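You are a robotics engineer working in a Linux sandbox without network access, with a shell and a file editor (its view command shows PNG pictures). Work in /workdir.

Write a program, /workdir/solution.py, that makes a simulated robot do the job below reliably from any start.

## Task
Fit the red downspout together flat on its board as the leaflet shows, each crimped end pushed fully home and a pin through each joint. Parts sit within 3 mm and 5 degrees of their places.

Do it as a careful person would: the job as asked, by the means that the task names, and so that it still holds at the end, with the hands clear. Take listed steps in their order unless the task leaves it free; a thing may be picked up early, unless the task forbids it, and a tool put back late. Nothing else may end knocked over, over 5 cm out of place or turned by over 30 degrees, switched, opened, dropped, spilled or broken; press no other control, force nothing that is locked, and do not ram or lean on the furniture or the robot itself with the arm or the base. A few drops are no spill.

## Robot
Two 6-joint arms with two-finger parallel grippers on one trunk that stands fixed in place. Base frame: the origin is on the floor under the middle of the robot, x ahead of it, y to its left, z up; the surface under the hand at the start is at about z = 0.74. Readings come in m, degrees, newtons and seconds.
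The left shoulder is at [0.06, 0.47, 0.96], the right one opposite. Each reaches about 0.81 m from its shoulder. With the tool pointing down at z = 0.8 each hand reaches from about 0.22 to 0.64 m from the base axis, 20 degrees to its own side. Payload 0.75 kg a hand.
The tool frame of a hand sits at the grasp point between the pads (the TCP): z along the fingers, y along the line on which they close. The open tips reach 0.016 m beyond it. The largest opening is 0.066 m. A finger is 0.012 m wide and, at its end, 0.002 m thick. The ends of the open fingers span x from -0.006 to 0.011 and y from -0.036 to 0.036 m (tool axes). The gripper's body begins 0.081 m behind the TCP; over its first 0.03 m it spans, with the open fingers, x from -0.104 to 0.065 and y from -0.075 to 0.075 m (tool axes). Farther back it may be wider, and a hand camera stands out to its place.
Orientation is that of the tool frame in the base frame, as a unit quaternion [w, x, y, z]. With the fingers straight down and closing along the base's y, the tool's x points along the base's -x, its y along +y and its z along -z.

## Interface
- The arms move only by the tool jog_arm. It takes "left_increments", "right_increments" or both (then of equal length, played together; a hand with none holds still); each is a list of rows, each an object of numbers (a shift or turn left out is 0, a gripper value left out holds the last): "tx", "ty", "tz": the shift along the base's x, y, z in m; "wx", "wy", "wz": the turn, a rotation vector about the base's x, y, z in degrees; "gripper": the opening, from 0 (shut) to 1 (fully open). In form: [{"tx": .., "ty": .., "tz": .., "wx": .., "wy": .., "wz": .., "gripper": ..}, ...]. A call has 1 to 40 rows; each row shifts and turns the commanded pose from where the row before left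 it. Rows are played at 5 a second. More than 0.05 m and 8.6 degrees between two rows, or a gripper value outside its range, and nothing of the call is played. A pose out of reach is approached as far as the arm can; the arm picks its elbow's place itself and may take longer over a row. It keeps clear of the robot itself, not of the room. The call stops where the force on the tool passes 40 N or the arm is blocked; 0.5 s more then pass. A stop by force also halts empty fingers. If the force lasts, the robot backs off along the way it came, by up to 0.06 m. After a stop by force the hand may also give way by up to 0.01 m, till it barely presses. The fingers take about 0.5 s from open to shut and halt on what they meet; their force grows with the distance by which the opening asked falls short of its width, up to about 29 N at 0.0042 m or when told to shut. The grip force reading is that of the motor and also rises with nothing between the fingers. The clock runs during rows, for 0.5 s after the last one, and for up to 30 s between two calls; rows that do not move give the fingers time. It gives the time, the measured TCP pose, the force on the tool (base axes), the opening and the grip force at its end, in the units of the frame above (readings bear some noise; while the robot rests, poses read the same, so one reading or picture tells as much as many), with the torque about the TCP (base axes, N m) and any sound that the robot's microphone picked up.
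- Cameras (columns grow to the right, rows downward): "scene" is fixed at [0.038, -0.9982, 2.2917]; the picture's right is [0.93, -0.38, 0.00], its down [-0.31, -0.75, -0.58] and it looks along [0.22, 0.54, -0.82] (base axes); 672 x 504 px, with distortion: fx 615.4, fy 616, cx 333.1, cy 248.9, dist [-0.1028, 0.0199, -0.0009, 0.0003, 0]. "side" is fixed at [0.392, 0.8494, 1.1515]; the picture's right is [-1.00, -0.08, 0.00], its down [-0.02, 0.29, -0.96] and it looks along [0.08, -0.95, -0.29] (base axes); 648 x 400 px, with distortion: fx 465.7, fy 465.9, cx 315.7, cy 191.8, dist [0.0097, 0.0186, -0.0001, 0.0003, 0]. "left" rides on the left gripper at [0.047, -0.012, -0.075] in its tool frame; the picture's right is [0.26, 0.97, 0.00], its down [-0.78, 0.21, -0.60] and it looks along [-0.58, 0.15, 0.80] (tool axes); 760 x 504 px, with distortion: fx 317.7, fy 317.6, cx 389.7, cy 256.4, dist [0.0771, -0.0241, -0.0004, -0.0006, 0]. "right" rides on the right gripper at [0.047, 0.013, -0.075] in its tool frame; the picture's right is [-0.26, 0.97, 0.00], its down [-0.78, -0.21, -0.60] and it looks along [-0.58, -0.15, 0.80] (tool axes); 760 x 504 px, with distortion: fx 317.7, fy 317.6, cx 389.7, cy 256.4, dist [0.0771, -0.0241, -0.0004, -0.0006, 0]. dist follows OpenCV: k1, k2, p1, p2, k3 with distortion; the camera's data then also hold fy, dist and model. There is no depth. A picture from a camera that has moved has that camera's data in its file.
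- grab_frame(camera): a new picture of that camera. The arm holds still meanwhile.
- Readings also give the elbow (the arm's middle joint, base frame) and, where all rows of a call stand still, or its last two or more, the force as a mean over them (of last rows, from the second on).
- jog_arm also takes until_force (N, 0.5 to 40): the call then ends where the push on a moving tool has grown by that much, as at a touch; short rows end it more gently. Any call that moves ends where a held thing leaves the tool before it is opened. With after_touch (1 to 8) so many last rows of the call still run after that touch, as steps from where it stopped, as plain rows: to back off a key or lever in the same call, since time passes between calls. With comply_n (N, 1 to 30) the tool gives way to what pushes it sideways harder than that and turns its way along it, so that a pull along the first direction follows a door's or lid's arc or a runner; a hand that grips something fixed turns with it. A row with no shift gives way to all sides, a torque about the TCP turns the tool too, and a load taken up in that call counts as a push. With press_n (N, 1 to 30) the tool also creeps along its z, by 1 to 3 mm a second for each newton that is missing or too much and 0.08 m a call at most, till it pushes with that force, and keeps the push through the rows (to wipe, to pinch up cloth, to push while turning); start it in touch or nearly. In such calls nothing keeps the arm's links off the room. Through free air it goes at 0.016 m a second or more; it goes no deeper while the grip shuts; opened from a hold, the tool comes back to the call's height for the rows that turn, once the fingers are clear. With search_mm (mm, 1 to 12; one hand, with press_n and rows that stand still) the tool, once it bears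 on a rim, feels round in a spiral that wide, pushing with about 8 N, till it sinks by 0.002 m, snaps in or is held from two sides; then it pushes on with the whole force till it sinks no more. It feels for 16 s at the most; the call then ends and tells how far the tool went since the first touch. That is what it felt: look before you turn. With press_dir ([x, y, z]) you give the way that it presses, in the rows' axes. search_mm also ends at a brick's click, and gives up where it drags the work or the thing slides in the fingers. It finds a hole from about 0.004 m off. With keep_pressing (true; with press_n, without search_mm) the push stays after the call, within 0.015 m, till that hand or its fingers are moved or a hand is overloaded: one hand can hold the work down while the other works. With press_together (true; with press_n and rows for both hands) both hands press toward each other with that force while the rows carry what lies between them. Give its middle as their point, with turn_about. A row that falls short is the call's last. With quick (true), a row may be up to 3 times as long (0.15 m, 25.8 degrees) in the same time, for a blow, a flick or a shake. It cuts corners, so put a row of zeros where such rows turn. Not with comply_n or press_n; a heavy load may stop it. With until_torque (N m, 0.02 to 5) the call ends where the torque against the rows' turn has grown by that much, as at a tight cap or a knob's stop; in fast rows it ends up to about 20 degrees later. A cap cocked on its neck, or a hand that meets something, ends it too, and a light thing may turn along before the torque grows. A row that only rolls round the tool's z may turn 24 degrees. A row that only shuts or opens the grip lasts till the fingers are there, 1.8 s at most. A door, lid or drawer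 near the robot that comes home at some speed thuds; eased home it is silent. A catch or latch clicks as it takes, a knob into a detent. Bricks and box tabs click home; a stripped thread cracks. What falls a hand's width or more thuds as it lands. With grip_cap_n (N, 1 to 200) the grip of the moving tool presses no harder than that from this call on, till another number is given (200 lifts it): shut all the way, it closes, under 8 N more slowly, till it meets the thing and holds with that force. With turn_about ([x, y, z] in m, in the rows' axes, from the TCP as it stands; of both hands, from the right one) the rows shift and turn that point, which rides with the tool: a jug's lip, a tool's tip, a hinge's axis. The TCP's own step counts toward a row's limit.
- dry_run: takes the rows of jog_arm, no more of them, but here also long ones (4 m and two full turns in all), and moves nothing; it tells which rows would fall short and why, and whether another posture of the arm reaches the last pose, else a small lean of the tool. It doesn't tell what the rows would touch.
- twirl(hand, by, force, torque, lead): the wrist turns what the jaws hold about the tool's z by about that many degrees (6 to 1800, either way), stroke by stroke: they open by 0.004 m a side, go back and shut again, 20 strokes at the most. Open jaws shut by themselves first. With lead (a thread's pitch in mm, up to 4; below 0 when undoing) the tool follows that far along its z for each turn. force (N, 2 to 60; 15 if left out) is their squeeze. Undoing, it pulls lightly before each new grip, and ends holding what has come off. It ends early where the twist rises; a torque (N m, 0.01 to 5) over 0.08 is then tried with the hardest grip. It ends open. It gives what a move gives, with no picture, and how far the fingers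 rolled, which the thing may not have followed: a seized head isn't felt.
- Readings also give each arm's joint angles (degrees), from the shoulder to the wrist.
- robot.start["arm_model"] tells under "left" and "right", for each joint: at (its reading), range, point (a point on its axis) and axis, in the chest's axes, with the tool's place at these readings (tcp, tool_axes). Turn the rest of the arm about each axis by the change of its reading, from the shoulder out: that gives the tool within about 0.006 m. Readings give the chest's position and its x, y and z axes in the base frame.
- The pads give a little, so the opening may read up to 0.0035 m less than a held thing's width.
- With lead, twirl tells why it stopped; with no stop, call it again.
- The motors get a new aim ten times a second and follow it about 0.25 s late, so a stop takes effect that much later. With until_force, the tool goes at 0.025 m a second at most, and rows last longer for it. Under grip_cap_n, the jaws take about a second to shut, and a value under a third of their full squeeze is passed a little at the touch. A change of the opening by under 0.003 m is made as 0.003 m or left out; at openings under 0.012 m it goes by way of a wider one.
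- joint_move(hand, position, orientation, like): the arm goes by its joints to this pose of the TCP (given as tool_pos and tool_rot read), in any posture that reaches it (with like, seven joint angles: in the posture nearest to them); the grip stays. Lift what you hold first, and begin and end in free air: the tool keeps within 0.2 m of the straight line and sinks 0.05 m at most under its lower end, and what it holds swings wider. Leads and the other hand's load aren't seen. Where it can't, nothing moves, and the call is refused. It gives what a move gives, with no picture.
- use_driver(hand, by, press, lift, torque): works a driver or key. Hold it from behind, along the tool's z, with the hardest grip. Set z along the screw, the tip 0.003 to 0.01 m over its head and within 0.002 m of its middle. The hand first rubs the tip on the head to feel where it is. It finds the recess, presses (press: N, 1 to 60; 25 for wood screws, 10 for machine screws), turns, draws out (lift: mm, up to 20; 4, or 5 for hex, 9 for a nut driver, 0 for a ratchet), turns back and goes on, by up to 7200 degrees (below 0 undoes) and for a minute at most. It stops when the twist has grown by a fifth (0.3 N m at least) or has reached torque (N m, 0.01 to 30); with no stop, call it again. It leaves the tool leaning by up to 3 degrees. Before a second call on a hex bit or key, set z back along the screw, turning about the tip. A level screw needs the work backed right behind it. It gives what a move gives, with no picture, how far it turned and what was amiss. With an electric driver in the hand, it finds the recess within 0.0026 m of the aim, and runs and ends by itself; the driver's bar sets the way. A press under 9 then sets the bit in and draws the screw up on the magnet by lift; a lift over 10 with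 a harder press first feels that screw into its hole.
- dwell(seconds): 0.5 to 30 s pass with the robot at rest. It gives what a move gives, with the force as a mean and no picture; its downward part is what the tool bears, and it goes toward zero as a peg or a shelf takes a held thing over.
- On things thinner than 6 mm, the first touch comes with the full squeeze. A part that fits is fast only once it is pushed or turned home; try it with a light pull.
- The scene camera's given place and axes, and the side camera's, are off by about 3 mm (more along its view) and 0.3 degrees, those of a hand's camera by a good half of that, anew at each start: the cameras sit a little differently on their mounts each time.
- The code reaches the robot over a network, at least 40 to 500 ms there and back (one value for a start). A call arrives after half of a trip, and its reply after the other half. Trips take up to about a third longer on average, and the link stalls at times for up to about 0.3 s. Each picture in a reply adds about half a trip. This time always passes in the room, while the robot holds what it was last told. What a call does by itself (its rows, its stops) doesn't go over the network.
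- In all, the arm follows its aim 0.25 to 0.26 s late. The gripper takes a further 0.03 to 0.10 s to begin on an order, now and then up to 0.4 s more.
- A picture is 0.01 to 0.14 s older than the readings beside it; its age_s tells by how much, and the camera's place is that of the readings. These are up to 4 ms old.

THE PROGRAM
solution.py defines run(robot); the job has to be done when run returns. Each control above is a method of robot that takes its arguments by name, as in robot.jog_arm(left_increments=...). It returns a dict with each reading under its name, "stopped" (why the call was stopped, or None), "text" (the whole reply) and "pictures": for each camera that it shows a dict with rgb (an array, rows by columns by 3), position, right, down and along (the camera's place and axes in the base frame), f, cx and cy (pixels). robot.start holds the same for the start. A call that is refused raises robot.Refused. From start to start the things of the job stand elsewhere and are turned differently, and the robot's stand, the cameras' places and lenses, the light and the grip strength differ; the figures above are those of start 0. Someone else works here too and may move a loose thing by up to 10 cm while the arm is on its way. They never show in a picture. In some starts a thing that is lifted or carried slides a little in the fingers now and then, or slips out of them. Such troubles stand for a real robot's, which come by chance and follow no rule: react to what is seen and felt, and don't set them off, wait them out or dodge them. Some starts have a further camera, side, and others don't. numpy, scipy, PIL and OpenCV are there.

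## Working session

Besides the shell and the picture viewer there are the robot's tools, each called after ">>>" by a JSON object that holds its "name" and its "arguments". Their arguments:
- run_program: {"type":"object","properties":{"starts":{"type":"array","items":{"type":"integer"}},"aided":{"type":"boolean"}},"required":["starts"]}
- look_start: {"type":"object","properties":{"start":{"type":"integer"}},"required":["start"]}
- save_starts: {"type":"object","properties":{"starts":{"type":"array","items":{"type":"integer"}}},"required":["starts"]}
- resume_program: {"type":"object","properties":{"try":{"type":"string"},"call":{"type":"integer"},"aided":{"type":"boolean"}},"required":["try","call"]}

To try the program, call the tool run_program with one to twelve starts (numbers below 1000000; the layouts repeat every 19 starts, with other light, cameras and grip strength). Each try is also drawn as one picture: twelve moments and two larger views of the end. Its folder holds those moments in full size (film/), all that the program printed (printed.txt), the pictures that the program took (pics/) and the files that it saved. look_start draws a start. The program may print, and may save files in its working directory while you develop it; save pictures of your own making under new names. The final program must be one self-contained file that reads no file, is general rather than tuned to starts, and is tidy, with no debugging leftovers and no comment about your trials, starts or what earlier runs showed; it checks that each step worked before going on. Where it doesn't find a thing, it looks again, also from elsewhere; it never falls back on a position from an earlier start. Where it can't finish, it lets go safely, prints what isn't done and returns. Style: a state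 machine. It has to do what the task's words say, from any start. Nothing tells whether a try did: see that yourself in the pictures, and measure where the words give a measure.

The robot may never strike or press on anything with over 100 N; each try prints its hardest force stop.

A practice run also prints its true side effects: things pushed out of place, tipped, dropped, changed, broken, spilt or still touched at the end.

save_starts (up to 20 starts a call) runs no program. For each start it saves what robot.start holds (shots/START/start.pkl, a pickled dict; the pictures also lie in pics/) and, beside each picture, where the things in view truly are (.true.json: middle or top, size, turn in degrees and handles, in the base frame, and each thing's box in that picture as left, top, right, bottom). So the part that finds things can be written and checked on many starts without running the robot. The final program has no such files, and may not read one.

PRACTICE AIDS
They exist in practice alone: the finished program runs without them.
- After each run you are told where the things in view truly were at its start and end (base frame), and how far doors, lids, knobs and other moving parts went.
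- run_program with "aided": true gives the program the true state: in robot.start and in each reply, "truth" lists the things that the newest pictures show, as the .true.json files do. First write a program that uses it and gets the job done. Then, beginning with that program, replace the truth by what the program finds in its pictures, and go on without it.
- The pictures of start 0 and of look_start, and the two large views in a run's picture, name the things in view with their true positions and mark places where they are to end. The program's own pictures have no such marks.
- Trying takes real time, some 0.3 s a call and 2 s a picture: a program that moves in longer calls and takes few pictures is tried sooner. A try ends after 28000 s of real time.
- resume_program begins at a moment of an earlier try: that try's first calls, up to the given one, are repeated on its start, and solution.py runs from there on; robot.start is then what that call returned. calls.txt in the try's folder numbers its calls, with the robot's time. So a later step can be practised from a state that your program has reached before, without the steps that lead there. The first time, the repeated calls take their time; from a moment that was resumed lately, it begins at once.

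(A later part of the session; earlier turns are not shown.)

```bash
cd /workdir && cat src/g_plan.py src/h_moves.py
```

```text
# ---------------------------------------------------------------- what is where

ANCHOR = 3                                                  # the long pipe, on which the leaflet builds
STEPS = [(2, 3), (1, 2), (0, 1), (4, 3), (5, 4)]            # the leaflet's order: a part, and the one it is fitted to
PIN_ORDER = [3, 4, 2, 1, 5]                                 # parts whose mouths take a pin, the far ones first
LINE_UP = CRIMP + 0.012                                     # how far from home a part is set down before it is pushed in


class World:
    """The board and the things on it."""

    def __init__(self, board, things):
        self.board, self.things = board, list(things)

    def without(self, *gone):
        return World(self.board, [t for t in self.things if t not in gone])

    def plus(self, *more):
        return World(self.board, self.things + list(more))

    def clearance(self, points):
        """How far points stay from the things, from the rack and from the clutter round the board."""
        p = to_local(self.board, points)
        beside = (np.abs(p[..., :2] - RACK_PLACE[:2]) - RACK_HALF).max(-1)
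        d = box_distance(beside, p[..., 2] - BOARD_Z - RACK_HEIGHT)
        inside = np.minimum(BOARD_HALF[0] - p[..., 0], BOARD_HALF[1] - np.abs(p[..., 1]))
        d = np.minimum(d, np.minimum(box_distance(inside + 0.03, p[..., 2] - BOARD_Z - 0.06), BOARD_HALF[0] + 0.1 - p[..., 0]))
        for thing in self.things:
            near = norm(points[..., :2] - to_world(thing.place, thing.middle)[:2]) < thing.reach + 0.07
            near &= points[..., 2] < TOP_Z + 0.1
            if near.any():
                d[near] = np.minimum(d[near], thing.distance(points[near]))
                if getattr(thing, 'pinned', False):
                    off = points[near] - thing.hole()
                    d[near] = np.minimum(d[near], box_distance(norm(off[:, :2]) - PIN_RADIUS, off[:, 2] - PIN_BODY - PIN_BUTTON - 0.002))
        return d

    def room(self, thing, places, lift=0.0):
        """How far a thing stays from all others at each of some places."""
        places = np.atleast_2d(places)
        points = thing.hull @ rot_z(-places[:, 2]) + np.c_[places[:, :2], np.full(len(places), lift)][:, None]
        return self.clearance(points).min(1)

    def holds(self, thing, place):
        """How far a thing lies inside the board's edge."""
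        return on_board(self.board, to_world(place, thing.hull)).min()


def home(parts, moving, fixed, back=0.0, place=None):
    """Where a part lies when it is fitted to its neighbour (at place, if given), or back from there."""
    place = parts[fixed].place if place is None else place
    if moving < fixed:
        return compose(compose(place, [-back, 0, 0]), invert(parts[moving].station(parts[moving].length)))
    return compose(compose(place, parts[fixed].station(parts[fixed].length)), [back, 0, 0])


def seam(parts, moving, fixed):
    """How the mouth of a joint stands to the shoulder of its crimp: gap, offset and kink."""
    crimp, mouth = parts[min(moving, fixed)], parts[max(moving, fixed)]
    return relative(compose(crimp.place, crimp.station(crimp.length)), mouth.place)


def assembly(parts, anchor):
    """The parts as they will lie round the long pipe at this place, and as they are lined up before."""
    places, lined_up = {ANCHOR: anchor}, []
    for moving, fixed in STEPS:
        places[moving] = home(parts, moving, fixed, place=places[fixed])
        lined_up.append(parts[moving].at(home(parts, moving, fixed, LINE_UP, places[fixed])))
    return [part.at(places[i]) for i, part in enumerate(parts)], lined_up


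# ---------------------------------------------------------------- grasps

FINGERTIP = np.array([[-0.003, 0, 0.016], [0.009, 0, 0.016]])
CARRY_LIFTS = (0.028, 0.105)            # over pins and rack, and over pipes


def hand_shape(hand, opening):
    """Spheres that hold the hand with a small margin: centres in tool axes, and radii. The fingers come first."""
    depth, across, outer, side = combinations([0, 0.15, 0.33, 0.55, 0.78, 1], [0, 0.5, 1], [0, 1], [-1, 1])
    low, high = FINGERTIP[0, 0] - 0.023 * depth, FINGERTIP[1, 0] + 0.017 * depth
    fingers = np.c_[low + (high - low) * across, side * (opening / 2 + outer * (0.003 + 0.022 * depth)), 0.016 - 0.076 * depth,
                    0.003 + 0.001 * depth]
    body = [[0, y, -0.092, 0.033] for y in np.linspace(-0.052, 0.052, 5)] + [[0, 0, z, 0.043] for z in (-0.13, -0.165, -0.2)]
    cameras = [[0.055, -0.013 * hand.sign, -0.085, 0.02], [-0.045, 0, -0.125, 0.03], [-0.08, -0.008, -0.113, 0.033], [-0.08, 0.008, -0.113, 0.033]]
    shape = np.r_[fingers, body, cameras]
    return shape[:, :3], shape[:, 3], len(fingers)


def hand_room(hand, pose, opening, world):
    """How far the hand stays from everything, in each of some poses; only the fingers may touch the board."""
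    centres, radii, fingers = hand_shape(hand, opening)
    points = pose[0][..., None, :] + centres @ np.swapaxes(pose[1], -1, -2)
    over_board = (points[..., fingers:, 2] - radii[fingers:]).min(-1) - BOARD_Z
    return np.minimum((world.clearance(points) - radii).min(-1), over_board)


def pose_cost(hand, poses, opening, world):
    """For rows of poses that the hand passes in turn: a cost that grows near limits and things, infinite if it cannot."""
    q = hand.joints(poses)
    leeway = np.where(np.abs(np.diff(q, axis=1)).max((1, 2), initial=0) < 40, hand.leeway(q).min(1), -1)
    room = np.full(len(q), -1.0)
    good = leeway > 0
    room[good] = hand_room(hand, (poses[0][good], poses[1][good]), opening, world).min(1, initial=1)
    return np.where(room > 0, 1.5 * np.exp(-np.abs(leeway) / 3) + 2 * np.exp(-np.abs(room) / 0.005), np.inf)


def tool_poses(grasp, places, lifts):
    """The tool's poses for each of some grasps (rows) of a thing at some places and lifts (columns)."""
    places, lifts = np.broadcast_arrays(np.atleast_2d(places), np.reshape(lifts, (-1, 1)))
    turn = rot_z(places[:, 2])
    return apply(turn, grasp[0][:, None]) + np.c_[places[:, :2], lifts[:, 0]], turn @ grasp[1][:, None]


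class Grasps:
    """The ways in which a hand can hold a thing, with their costs. A twist is by how much the fingers turn it as they shut."""

    def __init__(self, position, rotation, cost, twist, lean):
        self.pose, self.cost, self.twist, self.lean = (position, rotation), cost, twist, lean

    def __getitem__(self, pick):
        return Grasps(self.pose[0][pick], self.pose[1][pick], self.cost[pick], self.twist[pick], self.lean[pick])

    def taking(self):
        """The tool's poses before the fingers shut."""
        turn = rot_z(self.twist)
        return apply(turn, self.pose[0]), turn @ self.pose[1]


def part_grasps(hand, part):
    """Across the straight stretches, the tool leaning along the pipe."""
    stretch = [0.012, 0.022, BEND_END + 0.011] if part.bend else np.linspace(0.014, part.length - 0.014, int(part.length / 0.02))
    s, lean, roll, z = combinations(stretch, [0, -12, 12, -25, 25, -35, 35, -45, 45, -53, 53, -61, 61], [0, 180], [0.056, 0.063])
    stations = np.array([part.station(a) for a in s])
    pose = np.c_[stations[:, :2], BOARD_Z + z], attitude(stations[:, 2], lean, roll)
    cost = norm(stations[:, :2] - part.middle[:2]) * 12 + np.abs(lean) / 60 + (z - 0.056) * 60
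    centres, radii, fingers = hand_shape(hand, part.width)
    d = part.distance(pose[0][:, None] + centres @ np.swapaxes(pose[1], 1, 2), np.zeros(3))
    fits = (d[:, :fingers].min(1) > -0.0008) & ((d - radii)[:, fingers:].min(1) > 0)
    return Grasps(*pose, cost, 0 * s, lean)[fits]


def pin_grasps(leans, rolls, tilts, twists):
    """Across the body with a fingertip on the board, the tool leaning along the pin and tilted to its side."""
    lean, roll, tilt, twist = combinations(leans, rolls, tilts, twists)
    r = rot(0, tilt) @ attitude(0, lean, roll)
    corners = FINGERTIP @ np.swapaxes(r, 1, 2)
    lowest = corners[np.arange(len(r)), corners[..., 2].argmin(1)]
    ahead = np.where(lean == 0, lowest[:, 0] - corners[..., 0].mean(1), -0.002 * np.sign(lean)) - 0.002 * (lean > 0)
    height = BOARD_Z + np.abs(np.sin(np.radians(tilt))) * 0.012
    position = np.c_[ahead, (PIN_Z - height) * np.tan(np.radians(tilt)), height] - lowest
    return Grasps(position, r, np.abs(lean) / 80 + np.abs(tilt) / 8 + np.abs(twist) / 20, twist, lean)


PIN_GRASPS = pin_grasps([0, -12, 12, -25, 25, -37, 37, -48, 48], [0, 180], [0, -12, 12], [0, -14, 14, -28, 28])
DRIVING_GRASPS = pin_grasps([35, 30, 42], [180], [0], [0, -10, 10])     # the tip stands out on the camera's side
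DRIVING_GRASPS.cost = np.abs(DRIVING_GRASPS.lean - 35) / 15 + np.abs(DRIVING_GRASPS.twist) / 12


def grasps_of(hand, thing):
    return PIN_GRASPS if isinstance(thing, Pin) else part_grasps(hand, thing)


def reach_cost(hand, thing, place, grasps, world, taking=True):
    """What it costs to come down round a thing at a place with the open hand, for each grasp."""
    poses = tool_poses(grasps.taking() if taking else grasps.pose, place, np.array([0, 0.5, 1]) * thing.hover)
    return pose_cost(hand, poses, thing.opening, world)


# ---------------------------------------------------------------- planning

class Carry:
    """A hand takes a thing and brings it through some places, at a lift."""

    def __init__(self, hand, thing, grasp, places, lift, cost):
        self.hand, self.thing, self.grasp, self.places, self.lift, self.cost = hand, thing, grasp, places, lift, cost

    def passes(self, world):
        """Whether the move is clear of the things of a world."""
        ends = [reach_cost(self.hand, self.thing, self.places[0], self.grasp, world, False),
                reach_cost(self.hand, self.thing, self.places[-1], self.grasp, world, False),
                pose_cost(self.hand, tool_poses(self.grasp.pose, self.places, self.lift), self.thing.width, world)]
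        return np.isfinite(ends).all() and world.room(self.thing, self.places, self.lift).min() > 0.008


def track(thing, stops):
    """Places a few centimetres or degrees apart, on which a thing's middle goes straight from stop to stop."""
    middles = [compose(stop, thing.middle) for stop in stops]
    places = [stops[0]]
    for a, b in zip(middles, middles[1:]):
        count = 1 + int(max(norm(b[:2] - a[:2]) / 0.015, abs(b[2] - a[2]) / 8))
        places += [compose(a + (b - a) * (k + 1) / count, -thing.middle) for k in range(count)]
    return np.array(places)


def tracks(thing, start, goal, world):
    """Ways for a thing between two places that are clear of all others, with their lifts and costs, the low ones first."""
    turn = wrap(goal[2] - start[2])
    ends = [np.r_[goal[:2], start[2] + t] for t in (turn, turn - 360 * np.sign(turn)) if abs(t) < 250]
    margin = min(0.012, world.room(thing, [start, goal], CARRY_LIFTS[0]).min() - 0.001)
    a, b = to_world(start, thing.middle), to_world(goal, thing.middle)
    detours = sorted(itertools.product([0.5, 0.15, 0.85], [0, -0.04, 0.04, -0.08, 0.08, -0.13, 0.13], [0, -0.06, 0.06], [0.5, 0, 1]),
                     key=lambda d: np.hypot(d[1], d[2]))
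    for lift, extra, ways in ((CARRY_LIFTS[0], 0, detours), (CARRY_LIFTS[1], 3, detours[:1])):
        for end in ends:
            found = 0
            for share, dx, dy, turned in ways:
                via = compose(a + (b - a) * share + [dx, dy, start[2] + (end[2] - start[2]) * turned], -thing.middle)
                places = track(thing, [start, via, end])
                if world.room(thing, places, lift).min() > margin and min(
                        on_board(world.board, compose(p, thing.middle)) for p in places) > 0.02:
                    yield places, lift, extra + 5 * np.hypot(dx, dy)
                    found += 1
                    if found == 4:
                        break


def plan_carry(hands, thing, goal, world, taking=None):
    """The best way to bring a thing to a goal in one grasp, or None. taking keeps each hand's costs at the start."""
    world, taking, best = world.without(thing), {} if taking is None else taking, None
    usable = []
    for hand in hands:
        if hand not in taking:
            grasps = grasps_of(hand, thing)
            cost = grasps.cost + reach_cost(hand, thing, thing.place, grasps, world)
            taking[hand] = grasps[np.isfinite(cost)], cost[np.isfinite(cost)]
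        grasps, cost = taking[hand]
        cost = cost + reach_cost(hand, thing, goal, grasps, world, False)
        order = np.argsort(cost)[:min(12, np.isfinite(cost).sum())]
        if len(order):
            usable.append((hand, grasps[order], cost[order]))
    for places, lift, extra in tracks(thing, thing.place, goal, world) if usable else ():
        if best and best.cost < extra + 1 + min(cost[0] for _, _, cost in usable):
            break
        for hand, grasps, cost in usable:
            total = extra + cost + 0.5 * pose_cost(hand, tool_poses(grasps.pose, places, lift), thing.width, world)
            k = total.argmin()
            if total[k] < (best.cost if best else np.inf):
                best = Carry(hand, thing, grasps[[k]], places, lift, total[k])
    return best


def plan_push(hands, part, start, goal, world):
    """The best way to slide a part from one place to another nearby, or None."""
    world, best = world.without(part), None
    for hand in hands:
        grasps = part_grasps(hand, part)
        cost = grasps.cost + reach_cost(hand, part, start, grasps, world) + reach_cost(hand, part, goal, grasps, world)
        if cost.min() < (best.cost if best else np.inf):
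            best = Carry(hand, part, grasps[[cost.argmin()]], np.array([start, goal]), 0.0, cost.min())
    return best


def free_places(thing, world, reserved, yaw):
    """Places where a thing can be put aside, clear of the reserved things too; those near it and near the yaw first."""
    x, y, turn = combinations(np.arange(-0.14, 0.13, 0.025), np.arange(-0.4, 0.41, 0.025), np.arange(0, 360, 20))
    middles = to_world(world.board, np.c_[x, y, turn])
    places = middles - np.c_[apply(rot_z(turn), thing.middle)[:, :2], 0 * turn]
    far = norm(middles[:, :2] - to_world(thing.place, thing.middle)[:2])
    places = places[np.argsort(far + np.abs(wrap(turn - yaw)) * 0.0005)]
    world = world.without(thing).plus(*reserved)
    for some in np.array_split(places, 40):
        for place in some[world.room(thing, some) > 0.028]:
            if world.holds(thing, place) > 0.015:
                yield place


def plan_aside(hands, thing, world, reserved, suits, yaw=None, tries=250):
    """A move of a thing to a free place that suits, or None."""
    taking, best, left = {}, None, tries
    for place in free_places(thing, world, reserved, thing.place[2] if yaw is None else yaw):
        if len(taking) == len(hands) and not any(len(cost) for _, cost in taking.values()) or left <= 0:
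            break
        left -= 0.1
        worth = suits(place)
        if np.isfinite(worth):
            move = plan_carry(hands, thing, place, world, taking)
            left -= 1
            if move and (best is None or move.cost + worth < best[0]):
                best, left = (move.cost + worth, move), min(left, 8)


def plan_fetch(hands, thing, goal, world):
    """A move that brings a thing to a goal, or to a place from which a second move does. None if there is none."""
    move = plan_carry(hands, thing, goal, world)
    rest = world.without(thing)
    giving = [(hand, grasps_of(hand, thing)) for hand in hands]
    giving = [(hand, grasps[np.isfinite(reach_cost(hand, thing, goal, grasps, rest, False))]) for hand, grasps in giving]
    if move and move.lift == CARRY_LIFTS[0] or not any(len(grasps.cost) for _, grasps in giving):
        return move

    def suits(place):
        if not any(np.isfinite(reach_cost(hand, thing, place, grasps, rest)).any() for hand, grasps in giving):
            return np.inf
        onward = plan_carry(hands, thing.at(place), goal, rest)
        return onward.cost if onward else np.inf

    return move or plan_aside(hands, thing, world, [], suits, goal[2])


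def pin_poses(grasp, hole, yaws, depths):
    """The tool's poses with a pin in this grasp upright over a hole, for each yaw (rows) and depth of its tip (columns)."""
    upright = rot_z(np.asarray(yaws, float))[:, None] @ rot_y(90) @ rot(0, 180)
    tip = hole - UP * np.reshape(depths, (-1, 1))
    return tip + upright @ (grasp[0] - [PIN_BODY / 2 + PIN_SHANK, 0, PIN_Z]), upright @ grasp[1] + np.zeros((len(tip), 1, 1))


def plan_drive(hand, part, grasp, world):
    """The cost and yaw of the best way to push a pin in this grasp into a part's hole."""
    yaws = np.arange(0, 360, 6)
    poses = pin_poses(grasp, part.hole(), yaws, [PIN_SHANK - 0.003, 0, -0.035])
    cost = pose_cost(hand, poses, Pin.opening, world) + np.nan_to_num(hand.joints(poses)[:, 1, 4]) / 25
    return cost.min(), yaws[cost.argmin()]


def drive_costs(hand, part, world):
    """What pinning a part's hole costs in each of the driving grasps."""
    costs = {lean: plan_drive(hand, part, (p, r), world)[0] for lean, p, r in zip(DRIVING_GRASPS.lean, *DRIVING_GRASPS.pose)}
    return DRIVING_GRASPS.cost + [costs[lean] for lean in DRIVING_GRASPS.lean]


class Planner:
    """Decides on the next move from where the things are."""

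    def __init__(self, hands, board, parts, pins):
        self.hands, self.parts, self.pins = hands, parts, pins
        self.world = World(board, parts + pins)

    def joined(self, moving, fixed):
        """Whether the crimp is in its mouth, or the two are lined up for it."""
        gap, offset, kink = seam(self.parts, moving, fixed)
        return -0.006 < gap < LINE_UP + 0.02 and abs(offset) < 0.004 + 0.2 * max(0, gap - CRIMP) and abs(kink) < 7

    def fitted(self, moving, fixed):
        return self.joined(moving, fixed) and seam(self.parts, moving, fixed)[0] < CRIMP - 0.005

    def built(self):
        """The steps that are done as far as a crimp in its mouth."""
        return list(itertools.takewhile(lambda step: self.fitted(*step), STEPS))

    def loose(self):
        fast = [ANCHOR] + [moving for moving, _ in self.built()]
        return [part for i, part in enumerate(self.parts) if i not in fast] + self.pins

    def workable(self, anchor):
        """Whether the downspout fits on the board round the long pipe at this place, with its joints and holes in reach."""
        final, lined_up = assembly(self.parts, anchor)
        bare = World(self.world.board, [])
        if any(bare.holds(p, p.place) < 0.002 or bare.room(p, p.place) < 0.003 for p in final + lined_up):
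            return False
        pushes = (plan_push(self.hands, p, p.place, final[moving].place, bare) for p, (moving, _) in zip(lined_up, STEPS))
        holes = (min(drive_costs(hand, final[i], bare).min() for hand in self.hands) for i in PIN_ORDER)
        return all(pushes) and all(np.isfinite(cost) for cost in holes)

    def making_way(self, plan, thing, reserved, depth=2):
        """The first move of a plan (a function of the world), or else a move of something that is in its way."""
        moves = plan(self.world)
        if moves or not depth:
            return moves and moves[0]
        loose = [t for t in self.loose() if t is not thing]
        moves = plan(self.world.without(*loose))
        if not moves:
            return None
        goals = [m.thing.at(m.places[-1]) for m in moves]
        for other in loose:
            if any(not m.passes(World(self.world.board, [other])) for m in moves):
                move = self.put_aside(other, reserved + goals, moves, depth - 1)
                if move:
                    return move
        return None

    def put_aside(self, thing, reserved, moves=(), depth=1, hands=None):
        """A move that takes a thing out of the way of the reserved things and of some moves; a pin is laid ready for use."""
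        final = World(self.world.board, assembly(self.parts, self.parts[ANCHOR].place)[0] + self.pins).without(thing)

        def suits(place):
            if not all(m.passes(World(self.world.board, [thing.at(place)])) for m in moves):
                return np.inf
            if isinstance(thing, Part):
                costs = [reach_cost(h, thing, place, part_grasps(h, thing), self.world.without(thing)).min() for h in self.hands]
                return min(costs)
            costs = np.array([(reach_cost(h, thing, place, DRIVING_GRASPS[[0]], final)).min() for h in hands or self.hands])
            return costs.min() + 0.7 * np.isinf(costs).sum() if costs.min() < 1.5 else np.inf

        def plan(world):
            move = plan_aside(self.hands, thing, world, reserved, suits)
            return move and [move]

        return self.making_way(plan, thing, reserved, depth)

    def lay_anchor(self):
        """A move of the long pipe towards a place where the downspout can be built."""
        pipe = self.parts[ANCHOR]
        x, y = combinations(np.arange(0.135, 0.07, -0.01), np.arange(-0.02, 0.12, 0.02))
        places = [compose(self.world.board, [a, b, -90]) for a, b in zip(x, y)]
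        bare = World(self.world.board, [pipe])
        for goal in sorted(places, key=lambda p: norm(p[:2] - pipe.place[:2])):
            if plan_push(self.hands, pipe, goal, goal, bare) and self.workable(goal):
                def plan(world):
                    move = plan_fetch(self.hands, pipe, goal, world) if world.without(pipe).room(pipe, goal) > 0.008 else None
                    return move and [move]

                move = self.making_way(plan, pipe, assembly(self.parts, goal)[0])
                if move:
                    return move
        return None

    def clear_pin(self):
        """A move of a pin that lies where the downspout is built, or that could not be taken once it is."""
        final, lined_up = assembly(self.parts, self.parts[ANCHOR].place)
        site, done = World(self.world.board, final + lined_up), World(self.world.board, final)
        rackless = [min(t.distance(to_world(pin.place, pin.hull)).min() for t in site.things) for pin in self.pins]
        for room, pin in zip(rackless, self.pins):
            if room < 0.01 or all(np.isinf(reach_cost(h, pin, pin.place, PIN_GRASPS, done)).all() for h in self.hands):
                move = self.put_aside(pin, site.things, depth=0)
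                if move:
                    return move
        return None

    def fit(self, moving, fixed):
        """The next move towards fitting a part: a Carry without lift pushes it home."""
        part, goal = self.parts[moving], home(self.parts, moving, fixed)
        start = part.place if self.joined(moving, fixed) else home(self.parts, moving, fixed, LINE_UP)

        def plan(world):
            others = World(world.board, [t for t in self.loose() if t in world.things and t is not part])
            push = plan_push(self.hands, part, start, goal, world)
            if not push or others.room(part, track(part, [start, np.r_[goal[:2], start[2]]])).min() < 0.006:
                return None
            if start is part.place:
                return [push]
            fetch = plan_fetch(self.hands, part, start, world)
            return fetch and [fetch, push]

        final, lined_up = assembly(self.parts, self.parts[ANCHOR].place)
        return self.making_way(plan, part, final + lined_up)

    def pin(self, index):
        """For a part's hole: a hand, a pin and a grasp to drive it with, or else a move that lays a pin ready."""
        part, best = self.parts[index], (np.inf, None)
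        drives = {hand: drive_costs(hand, part, self.world) for hand in self.hands}
        for (hand, drive), pin in itertools.product(drives.items(), self.pins):
            cost = drive + reach_cost(hand, pin, pin.place, DRIVING_GRASPS, self.world.without(pin))
            if cost.min() < best[0]:
                best = cost.min(), (hand, pin, DRIVING_GRASPS[[cost.argmin()]])
        able = sorted((hand for hand in self.hands if np.isfinite(drives[hand].min())), key=lambda h: drives[h].min())
        if not able or best[0] < drives[able[0]].min() + 2.5:
            return best[1]
        pins = sorted(self.pins, key=lambda pin: norm(pin.place[:2] - able[0].shoulder[:2]))
        return next(filter(None, (self.put_aside(pin, [], hands=able[:1]) for pin in pins)), best[1])
```

```bash
cd /workdir && cat src/a_geom.py src/b_arm.py; echo -------; cat dev/devkit.py dev/lib.py dev/sim.py dev/mk.sh dev/x1.py dev/t1.py
```

```text
"""Fits the red downspout together on its board and pins its joints.

Lengths are in metres and angles in degrees. A pose is a pair (position, rotation matrix).
"""
import copy
import itertools

import cv2
import numpy as np
from scipy.spatial.transform import Rotation

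# ---------------------------------------------------------------- geometry

UP = np.array([0.0, 0.0, 1.0])
DOWN = np.diag([-1.0, 1.0, -1.0])


def rot(axis, angles):
    """Rotation matrices about one of the three axes."""
    i, j = (axis + 1) % 3, (axis + 2) % 3
    c, s = np.cos(np.radians(angles)), np.sin(np.radians(angles))
    m = np.zeros(np.shape(angles) + (3, 3))
    m[..., axis, axis], m[..., i, i], m[..., j, j], m[..., j, i], m[..., i, j] = 1, c, c, s, -s
    return m


def rot_y(angles):
    return rot(1, angles)


def rot_z(angles):
    return rot(2, angles)


def apply(matrices, vectors):
    return (matrices @ np.asarray(vectors, float)[..., None])[..., 0]


def to_matrix(turn):
    return Rotation.from_rotvec(np.array(turn, float), degrees=True).as_matrix()


def to_turn(matrix):
    return Rotation.from_matrix(matrix).as_rotvec(degrees=True)


def norm(v):
    return np.linalg.norm(v, axis=-1)


def wrap(a):
    return (a + 180) % 360 - 180


def heading(v):
    return np.degrees(np.arctan2(v[..., 1], v[..., 0]))


def along(yaw):
    return rot_z(yaw)[..., 0]


def attitude(yaw, lean=0.0, roll=0.0):
    """Fingers down, then leaning out towards yaw, then rolled about themselves."""
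    return rot_z(yaw) @ rot_y(-lean) @ DOWN @ rot_z(roll)


def blend(a, b, t):
    return a[0] + (b[0] - a[0]) * t, to_matrix(to_turn(b[1] @ a[1].T) * t) @ a[1]


def raised(pose, by):
    return pose[0] + UP * by, pose[1]


def combinations(*values):
    """All combinations of some lists of numbers, as one array for each list."""
    return np.array(list(itertools.product(*values)), float).T


# ---------------------------------------------------------------- the arms

SIDES = {'left': 1, 'right': -1}
UPPER_ARM = np.array([0.0595, 0.0, 0.3])
FOREARM = 0.3
WRIST_TO_TCP = 0.1998
JOINT_LOW = np.array([-150, -60, 27, -140, 11, -168])
JOINT_HIGH = np.array([150, 68, 165, 140, 122, 168])
CAMERA_PLACE = np.array([0.04715, -0.01248, -0.07538])     # on the left hand, in tool axes
CAMERA_AXES = np.array([[0.2557, 0.9668, 0.0], [-0.7757, 0.2052, -0.5968], [-0.577, 0.1526, 0.8024]]).T
# Spread of the errors of an arm: joint zeros, base shift, base tilt, camera shift, camera turn.
ERROR_SPREAD = np.array([2.0] * 6 + [0.004, 0.004, 0.01] + [0.25] * 2 + [0.002] * 3 + [0.2] * 3)


class Arm:
    """Kinematics of one arm. 'Read' poses are the robot's own, 'true' ones are corrected."""

    def __init__(self, side):
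        self.side, self.sign = side, SIDES[side]
        self.shoulder = np.array([0.06, 0.47 * self.sign, 0.96])
        mirror = np.diag([1.0, self.sign, 1.0])
        axes = mirror @ CAMERA_AXES @ np.diag([self.sign, 1.0, 1.0])
        self.mount = mirror @ CAMERA_PLACE, Rotation.from_matrix(axes).as_matrix()
        self.errors = np.zeros(len(ERROR_SPREAD))
        self.tint = 0.19, 0.31, np.log(160)       # how its camera shows the board: redness, yellowness, light

    def read_pose(self, q):
        r = rot_z(q[..., 0]) @ rot_y(q[..., 1])
        p = self.shoulder + r @ UPPER_ARM
        r = r @ rot_y(q[..., 2])
        p = p + r[..., 2] * FOREARM
        r = r @ rot_z(q[..., 3]) @ rot_y(q[..., 4]) @ rot_z(q[..., 5])
        return p + r[..., 2] * WRIST_TO_TCP, r

    def read_joints(self, pose):
        """Joint angles for a read pose; they are NaN out of reach."""
        w = pose[0] - pose[1][..., 2] * WRIST_TO_TCP - self.shoulder
        d, upper = norm(w), norm(UPPER_ARM)
        d = np.where((d > 0.15) & (d < upper + FOREARM - 1e-5), d, np.nan)
        crank = np.degrees(np.arctan2(UPPER_ARM[0], UPPER_ARM[2]))
        q0 = heading(w)
        q1 = np.degrees(np.arccos(w[..., 2] / d) - np.arccos((upper**2 + d * d - FOREARM**2) / (2 * upper * d))) - crank
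        q2 = 180 - np.degrees(np.arccos((upper**2 + FOREARM**2 - d * d) / (2 * upper * FOREARM))) + crank
        m = rot_y(-q1 - q2) @ rot_z(-q0) @ pose[1]
        q4 = np.degrees(np.arccos(np.clip(m[..., 2, 2], -1, 1)))
        return np.stack([q0, q1, q2, heading(m[..., 2]), q4, heading(m[..., 2, :] * [-1, 1, 0])], -1)

    def true_pose(self, q, errors=None):
        e = self.errors if errors is None else errors
        p, r = self.read_pose(q + e[:6])
        tilt = to_matrix([e[9], e[10], 0])
        return self.shoulder + e[6:9] + (p - self.shoulder) @ tilt.T, tilt @ r

    def joints(self, pose):
        """Joint readings at which the tool truly has this pose."""
        e = self.errors
        tilt = to_matrix([e[9], e[10], 0])
        return self.read_joints((self.shoulder + (pose[0] - self.shoulder - e[6:9]) @ tilt, tilt.T @ pose[1])) - e[:6]

    def leeway(self, q):
        """How far the joints stay from their limits; below zero they do not get there."""
        return np.nan_to_num(np.minimum(q - JOINT_LOW, JOINT_HIGH - q).min(-1), nan=-1.0)

    def camera_pose(self, q, errors=None):
        e = self.errors if errors is None else errors
        p, r = self.true_pose(q, e)
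        return p + r @ (self.mount[0] + e[11:14]), r @ to_matrix(e[14:17]) @ self.mount[1]


-------
import pickle,os,sys,time
np.set_printoptions(precision=4,suppress=True,linewidth=200)
class Spy:
    """counts calls, keeps replies"""
    def __init__(s,robot): s._r=robot; s.start=robot.start; s.Refused=robot.Refused; s.n=0; s.truth=robot.start.get('truth'); s.log=[]
    def __getattr__(s,k):
        f=getattr(s._r,k)
        def g(**kw):
            r=f(**kw); s.n+=1
            if r.get('truth'): s.truth=r['truth']
            s.log.append((s.n,k,kw,{a:b for a,b in r.items() if a!='pictures'})); s.last=r
            return r
        return g
def anchor(views,board):
    """my world <- true world, by the dev map"""
    sys.path.insert(0,'/workdir/dev'); import grain,__main__; __main__.Map=grain.Map
    m=pickle.load(open('/workdir/dev/map.pkl','rb')); B=(board['centre'][0],board['centre'][1],board['yaw']+90); out=[]
    for v in views:
        c=grain.Cam(dict(rgb=v.rgb,f=v.lens[0,0],fy=v.lens[1,1],cx=v.lens[0,2],cy=v.lens[1,2],dist=v.dist,position=v.place,right=v.axes[:,0],down=v.axes[:,1],along=v.axes[:,2]))
        grain.to_board(c,B); ncc,_=m.search(c,yaws=(-1.5,0,1.5),tilts=(0,),rng=10)
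        if ncc<.7: continue
        R=rot_z(B[2])@c.R; t=rot_z(B[2])@c.t+[B[0],B[1],0]; D=v.axes@R.T; o=np.r_[B[:2],.752]
        out.append(np.r_[heading(D[:,0]),(v.place+D@(o-t))[:2]])
    a=np.median(out,0); return a[0],np.r_[a[1:],0]-rot_z(a[0])@[B[0],B[1],0]
def save_rig(rig,name,**kw):
    pickle.dump(([{k:v for k,v in h.__dict__.items() if k!='robot'} for h in rig.hands],kw),open(name,'wb')); print('saved',name,'at call',rig.robot.n)
def load_rig(robot,name):
    rig=Rig(robot); hs,kw=pickle.load(open(name,'rb'))
    for h,d in zip(rig.hands,hs): h.__dict__.update(d)
    return rig,kw
def say(rig,h,tag=''):
    g=h.true_pose(h.goal); p=h.pose; r=rig.reply
    extra=[l for l in r['text'].split('\n') if not l.startswith(('time_s','left_','right_','chest','left joints allow','right joints allow'))]
    print(rig.robot.n,tag,h.side[0],p[0],'err',((p[0]-g[0])*1e3).round(1),to_turn(p[1]@g[1].T).round(1),'F',h.force.round(1),'w',h.width,r[h.side+'_gripper_force'],r['stopped'] or '',extra or '')
def things(robot,G):
    out=[]
    for t in robot.truth: out.append(dict(t,p=rot_z(G[0])@t['centre']+G[1],a=t.get('yaw',0)+G[0]))
    return out
def scene(rig,names=('pipe','elbow'),cam='scene'):
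    rig.robot.grab_frame(camera=cam); print('   truth',rig.robot.n,[(t['name'].replace('red ','')[:5],*t['centre'],t['yaw'],t['tilt']) for t in rig.robot.truth if any(n in t['name'] for n in names)])
def centre_line(kind,s):
    """point and heading at arc length s"""
    if kind==0 or s<.04: return np.array([s,0,0]),0
    a=min(np.degrees((s-.04)/.055),75); e=max(0,s-.04-np.radians(75)*.055)
    return np.array([.04+.055*np.sin(np.radians(a)),kind*.055*(1-np.cos(np.radians(a))),0])+e*along(kind*a),kind*a
def part(t):
    if 'elbow' in t['name']:
        k=-1 if t['tilt']>90 else 1; m=t['p']-rot_z(t['a'])@[.0652,k*.0366,0]
    else: k=0; m=t['p']-along(t['a'])*t['size'][0]/2
    return k,m,t['a']
EL=.04+np.radians(75)*.055+.025
def run(robot):
    robot=Spy(robot)
    try: main(robot)
    finally: pickle.dump(robot.log,open('log.pkl','wb'))
def fresh_rig(robot,name):
    rig=Rig(robot); hs,kw=pickle.load(open(name,'rb'))
    for h,d in zip(rig.hands,hs): h.errors=d['errors']; h.command=h.aim(h.q,np.zeros(6))
    return rig,kw
import glob,pickle,json,sys,time
exec(''.join(open(f).read() for f in sorted(glob.glob('/workdir/src/[a-y]_*.py'))))
np.set_printoptions(precision=4,suppress=True,linewidth=200)
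sys.path.insert(0,'/workdir/dev')
from mont import mont
from PIL import Image
exec(open('/workdir/dev/devkit.py').read())
def arms_of(f):
    hs,kw=pickle.load(open(f,'rb')); arms={}
    for d in hs: a=Arm(d['side']); a.errors=d['errors']; arms[d['side']]=a
    return arms,kw
def pic(f):
    j=json.load(open(f[:-4]+'.json')); j['rgb']=np.array(Image.open(f).convert('RGB')); j['position']=np.array(j['position']); return j
def views_of(run,arms):
    return {f.split('/')[-1][:-4]:View(arms[f.split('_')[-1][:-4]],pic(f)) for f in sorted(glob.glob(f'/workdir/runs/{run}/pics/*.png')) if f.split('_')[-1][:-4] in arms and '/000_' not in f}
def show(v,k=2,g=.75): return (255*(cv2.resize(v.rgb,None,fx=k,fy=k,interpolation=cv2.INTER_CUBIC)/255.)**g).astype(np.uint8)
def draw(im,v,P,col=(0,255,255),k=2,r=1):
    for u in v.project(np.array(P).reshape(-1,3)):
        if abs(u).max()<5000: cv2.circle(im,(int(u[0]*k+(k-1)/2+.5),int(u[1]*k+(k-1)/2+.5)),r,col,-1)
def survey(run):
    arms,kw=arms_of(f'/workdir/runs/{run}/rig.pkl'); V=list(views_of(run,arms).values())
    if len(V)==19: V.pop(9)
    for v,(p,a) in zip(V,kw['poses']): v.place,v.axes=p,a
    class R: truth=kw.get('first',kw['truth'])
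    return arms,V,things(R,kw['G'])
RUNS=[f'023_start{n}' for n in range(19,29)]
def true_places(T):
    out=[]
    for t in T:
        if 'red' in t['name'] and ('pipe' in t['name'] or 'elbow' in t['name']):
            k,m,a=part(t); out.append((k,t['size'][0],np.r_[m[:2],a]))
    return out
def true_of(p,place,T):
    c=[q for k,l,q in true_places(T) if k==p.bend and (k or abs(l-p.length-CRIMP)<.01)]
    return min(c,key=lambda q:np.linalg.norm(q[:2]-place[:2]))
def true_pins(T): return [np.r_[(t['p']-.005*along(t['a']+90))[:2],t['a']+90] for t in T if 'pin' in t['name'] and t['tilt']>45]
exec(open('/workdir/dev/lib.py').read())
def load(n):
    T=json.load(open(glob.glob(f'/workdir/shots/{n}/pics/*scene.true.json')[0]))['things']
    class R: truth=T
    T=things(R,(0,np.zeros(3))); B=[t for t in T if 'board' in t['name']][0]; board=np.r_[B['p'][:2],B['a']+90]
    kit=make_kit(); P=true_places(T)
    for p in kit:
        c=[q for k,l,q in P if k==p.bend and (k or abs(l-p.length-CRIMP)<.01)]; p.place=max(c,key=lambda q:q[1]*(1 if p is kit[2] else -1))
    return board,kit,[Pin(q) for q in true_pins(T)]
def drawworld(board,kit,pins,move=None,k=600):
    im=np.full((int(.5*k),int(1.0*k),3),255,np.uint8); f=lambda P:(np.c_[.5-to_local(board,P)[:,1],.25-to_local(board,P)[:,0]]*k).astype(np.int32)
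    for c,h in((np.zeros(2),BOARD_HALF),(RACK_PLACE[:2],RACK_HALF)): cv2.polylines(im,[f(to_world(board,[[c[0]+a*h[0],c[1]+b*h[1],0] for a,b in((1,1),(1,-1),(-1,-1),(-1,1))]))],True,(150,120,60))
    def d(t,pl,col):
        if isinstance(t,Pin): cv2.polylines(im,[f(to_world(pl,[[-.016,0,0],[.026,0,0]]))],False,col); cv2.polylines(im,[f(to_world(pl,[[-.008,0,0],[.008,0,0]]))],False,col,6)
        else:
            a=t.points([-HALF_WIDTH],0);b=t.points([HALF_WIDTH],0); cv2.polylines(im,[f(to_world(pl,np.r_[a[:-2],t.points([0],0)[-1:],b[-3::-1]]))],True,col)
    for t in kit+pins: d(t,t.place,(200,0,0))
    if move:
        d(move.thing,move.places[-1],(0,150,0)); cv2.polylines(im,[f(np.array([compose(p,move.thing.middle) for p in move.places]))],False,(0,0,255))
    return im
def simulate(board,kit,pins,hands,ims=None):
    log=[]; worst=0
    for it in range(40):
        pl=Planner(hands,board,kit,pins); built=pl.built(); t0=time.time()
        if not built and not pl.joined(*STEPS[0]) and not pl.workable(kit[3].place): m=pl.lay_anchor()
        elif len(built)<5: m=pl.clear_pin() or pl.fit(*STEPS[len(built)])
        else:
            todo=[i for i in PIN_ORDER if not kit[i].pinned]
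            if not todo: return True,log
            m=pl.pin(todo[0])
            if isinstance(m,tuple): kit[todo[0]].pinned=True; pins.remove(m[1]); log.append(f'PIN{m[0].side[0]}{int(m[2].lean[0])}'); continue
        if ims is not None: ims.append(drawworld(board,kit,pins,m))
        if m is None: return False,log
        dt=time.time()-t0; g=m.grasp
        nm='p' if isinstance(m.thing,Pin) else 'BSALCM'[kit.index(m.thing)]
        log.append(f"{nm}{'>' if m.lift==0 else '^' if m.lift>.05 else '-'}{m.hand.side[0]}{int(g.lean[0])}"+(f't{int(g.twist[0])}' if g.twist[0] else '')+('T' if abs(g.pose[1][0,2,1])>.1 else '')+f'({m.cost:.1f})'+(f'[{dt:.0f}s]' if dt>3 else ''))
        m.thing.place=m.places[-1]
    return False,log
if __name__=='__main__':
    hands=[Arm('left'),Arm('right')]
    for n in map(int,sys.argv[1:]) if len(sys.argv)>1 else range(19):
        ims=[]; t0=time.time(); ok,log=simulate(*load(n),hands,ims); print(n,ok,round(time.time()-t0),*log,flush=True)
    mont(ims,'/workdir/tmp/a.png',3,None,1)
#!/bin/bash
cd /workdir; cat src/[a-y]_*.py dev/devkit.py "$@" > solution.py; python -m py_compile solution.py
def main(robot):
    rig=Rig(robot); views=[]; T0=robot.truth; board=[t for t in robot.truth if 'board' in t['name']][0]
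    for h in rig.hands: rig.swing(h,own_pose(h,*PARK))
    hist=[]
    for h in rig.hands:
        for s in SURVEY:
            rig.swing(h,own_pose(h,*s)); views.append(rig.look(h)); hist.append(robot.truth)
        if h is rig.left: rig.swing(h,(np.array([.6,.12,.95]),attitude(-20,55))); robot.grab_frame(camera='left')
        rig.swing(h,own_pose(h,*PARK))
    t0=time.time(); ag=calibrate(rig.hands,views); print(round(time.time()-t0),ag.sum(1).astype(int),ag[:9,9:].sum())
    G=anchor(views,board); print(G)
    robot.grab_frame(camera='scene')
    save_rig(rig,'rig.pkl',G=G,truth=robot.truth,first=T0,hist=hist,poses=[(v.place,v.axes) for v in views])
exec(open('/workdir/dev/lib.py').read())
for run in (RUNS if len(sys.argv)<2 else sys.argv[1:]):
    arms,V,T=survey(run); t0=time.time(); b=find_board(V); kit=make_kit(); search_parts(kit,V,b,[])
    print(run,round(time.time()-t0),*[(relative(true_of(p,p.place,T),p.place)*[1e3,1e3,1]).round(1) if p.place is not None else 'NONE' for p in kit])
    t0=time.time(); P=find_pins(V,b,[p for p in kit if p.place is not None]); TP=true_pins(T)
    print('    pins',round(time.time()-t0),*[(round(float(m),2),*(relative(min(TP,key=lambda t:np.linalg.norm(t[:2]-p[:2])),p)*[1e3,1e3,1]).round().astype(int).tolist()) for m,p in P])
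```

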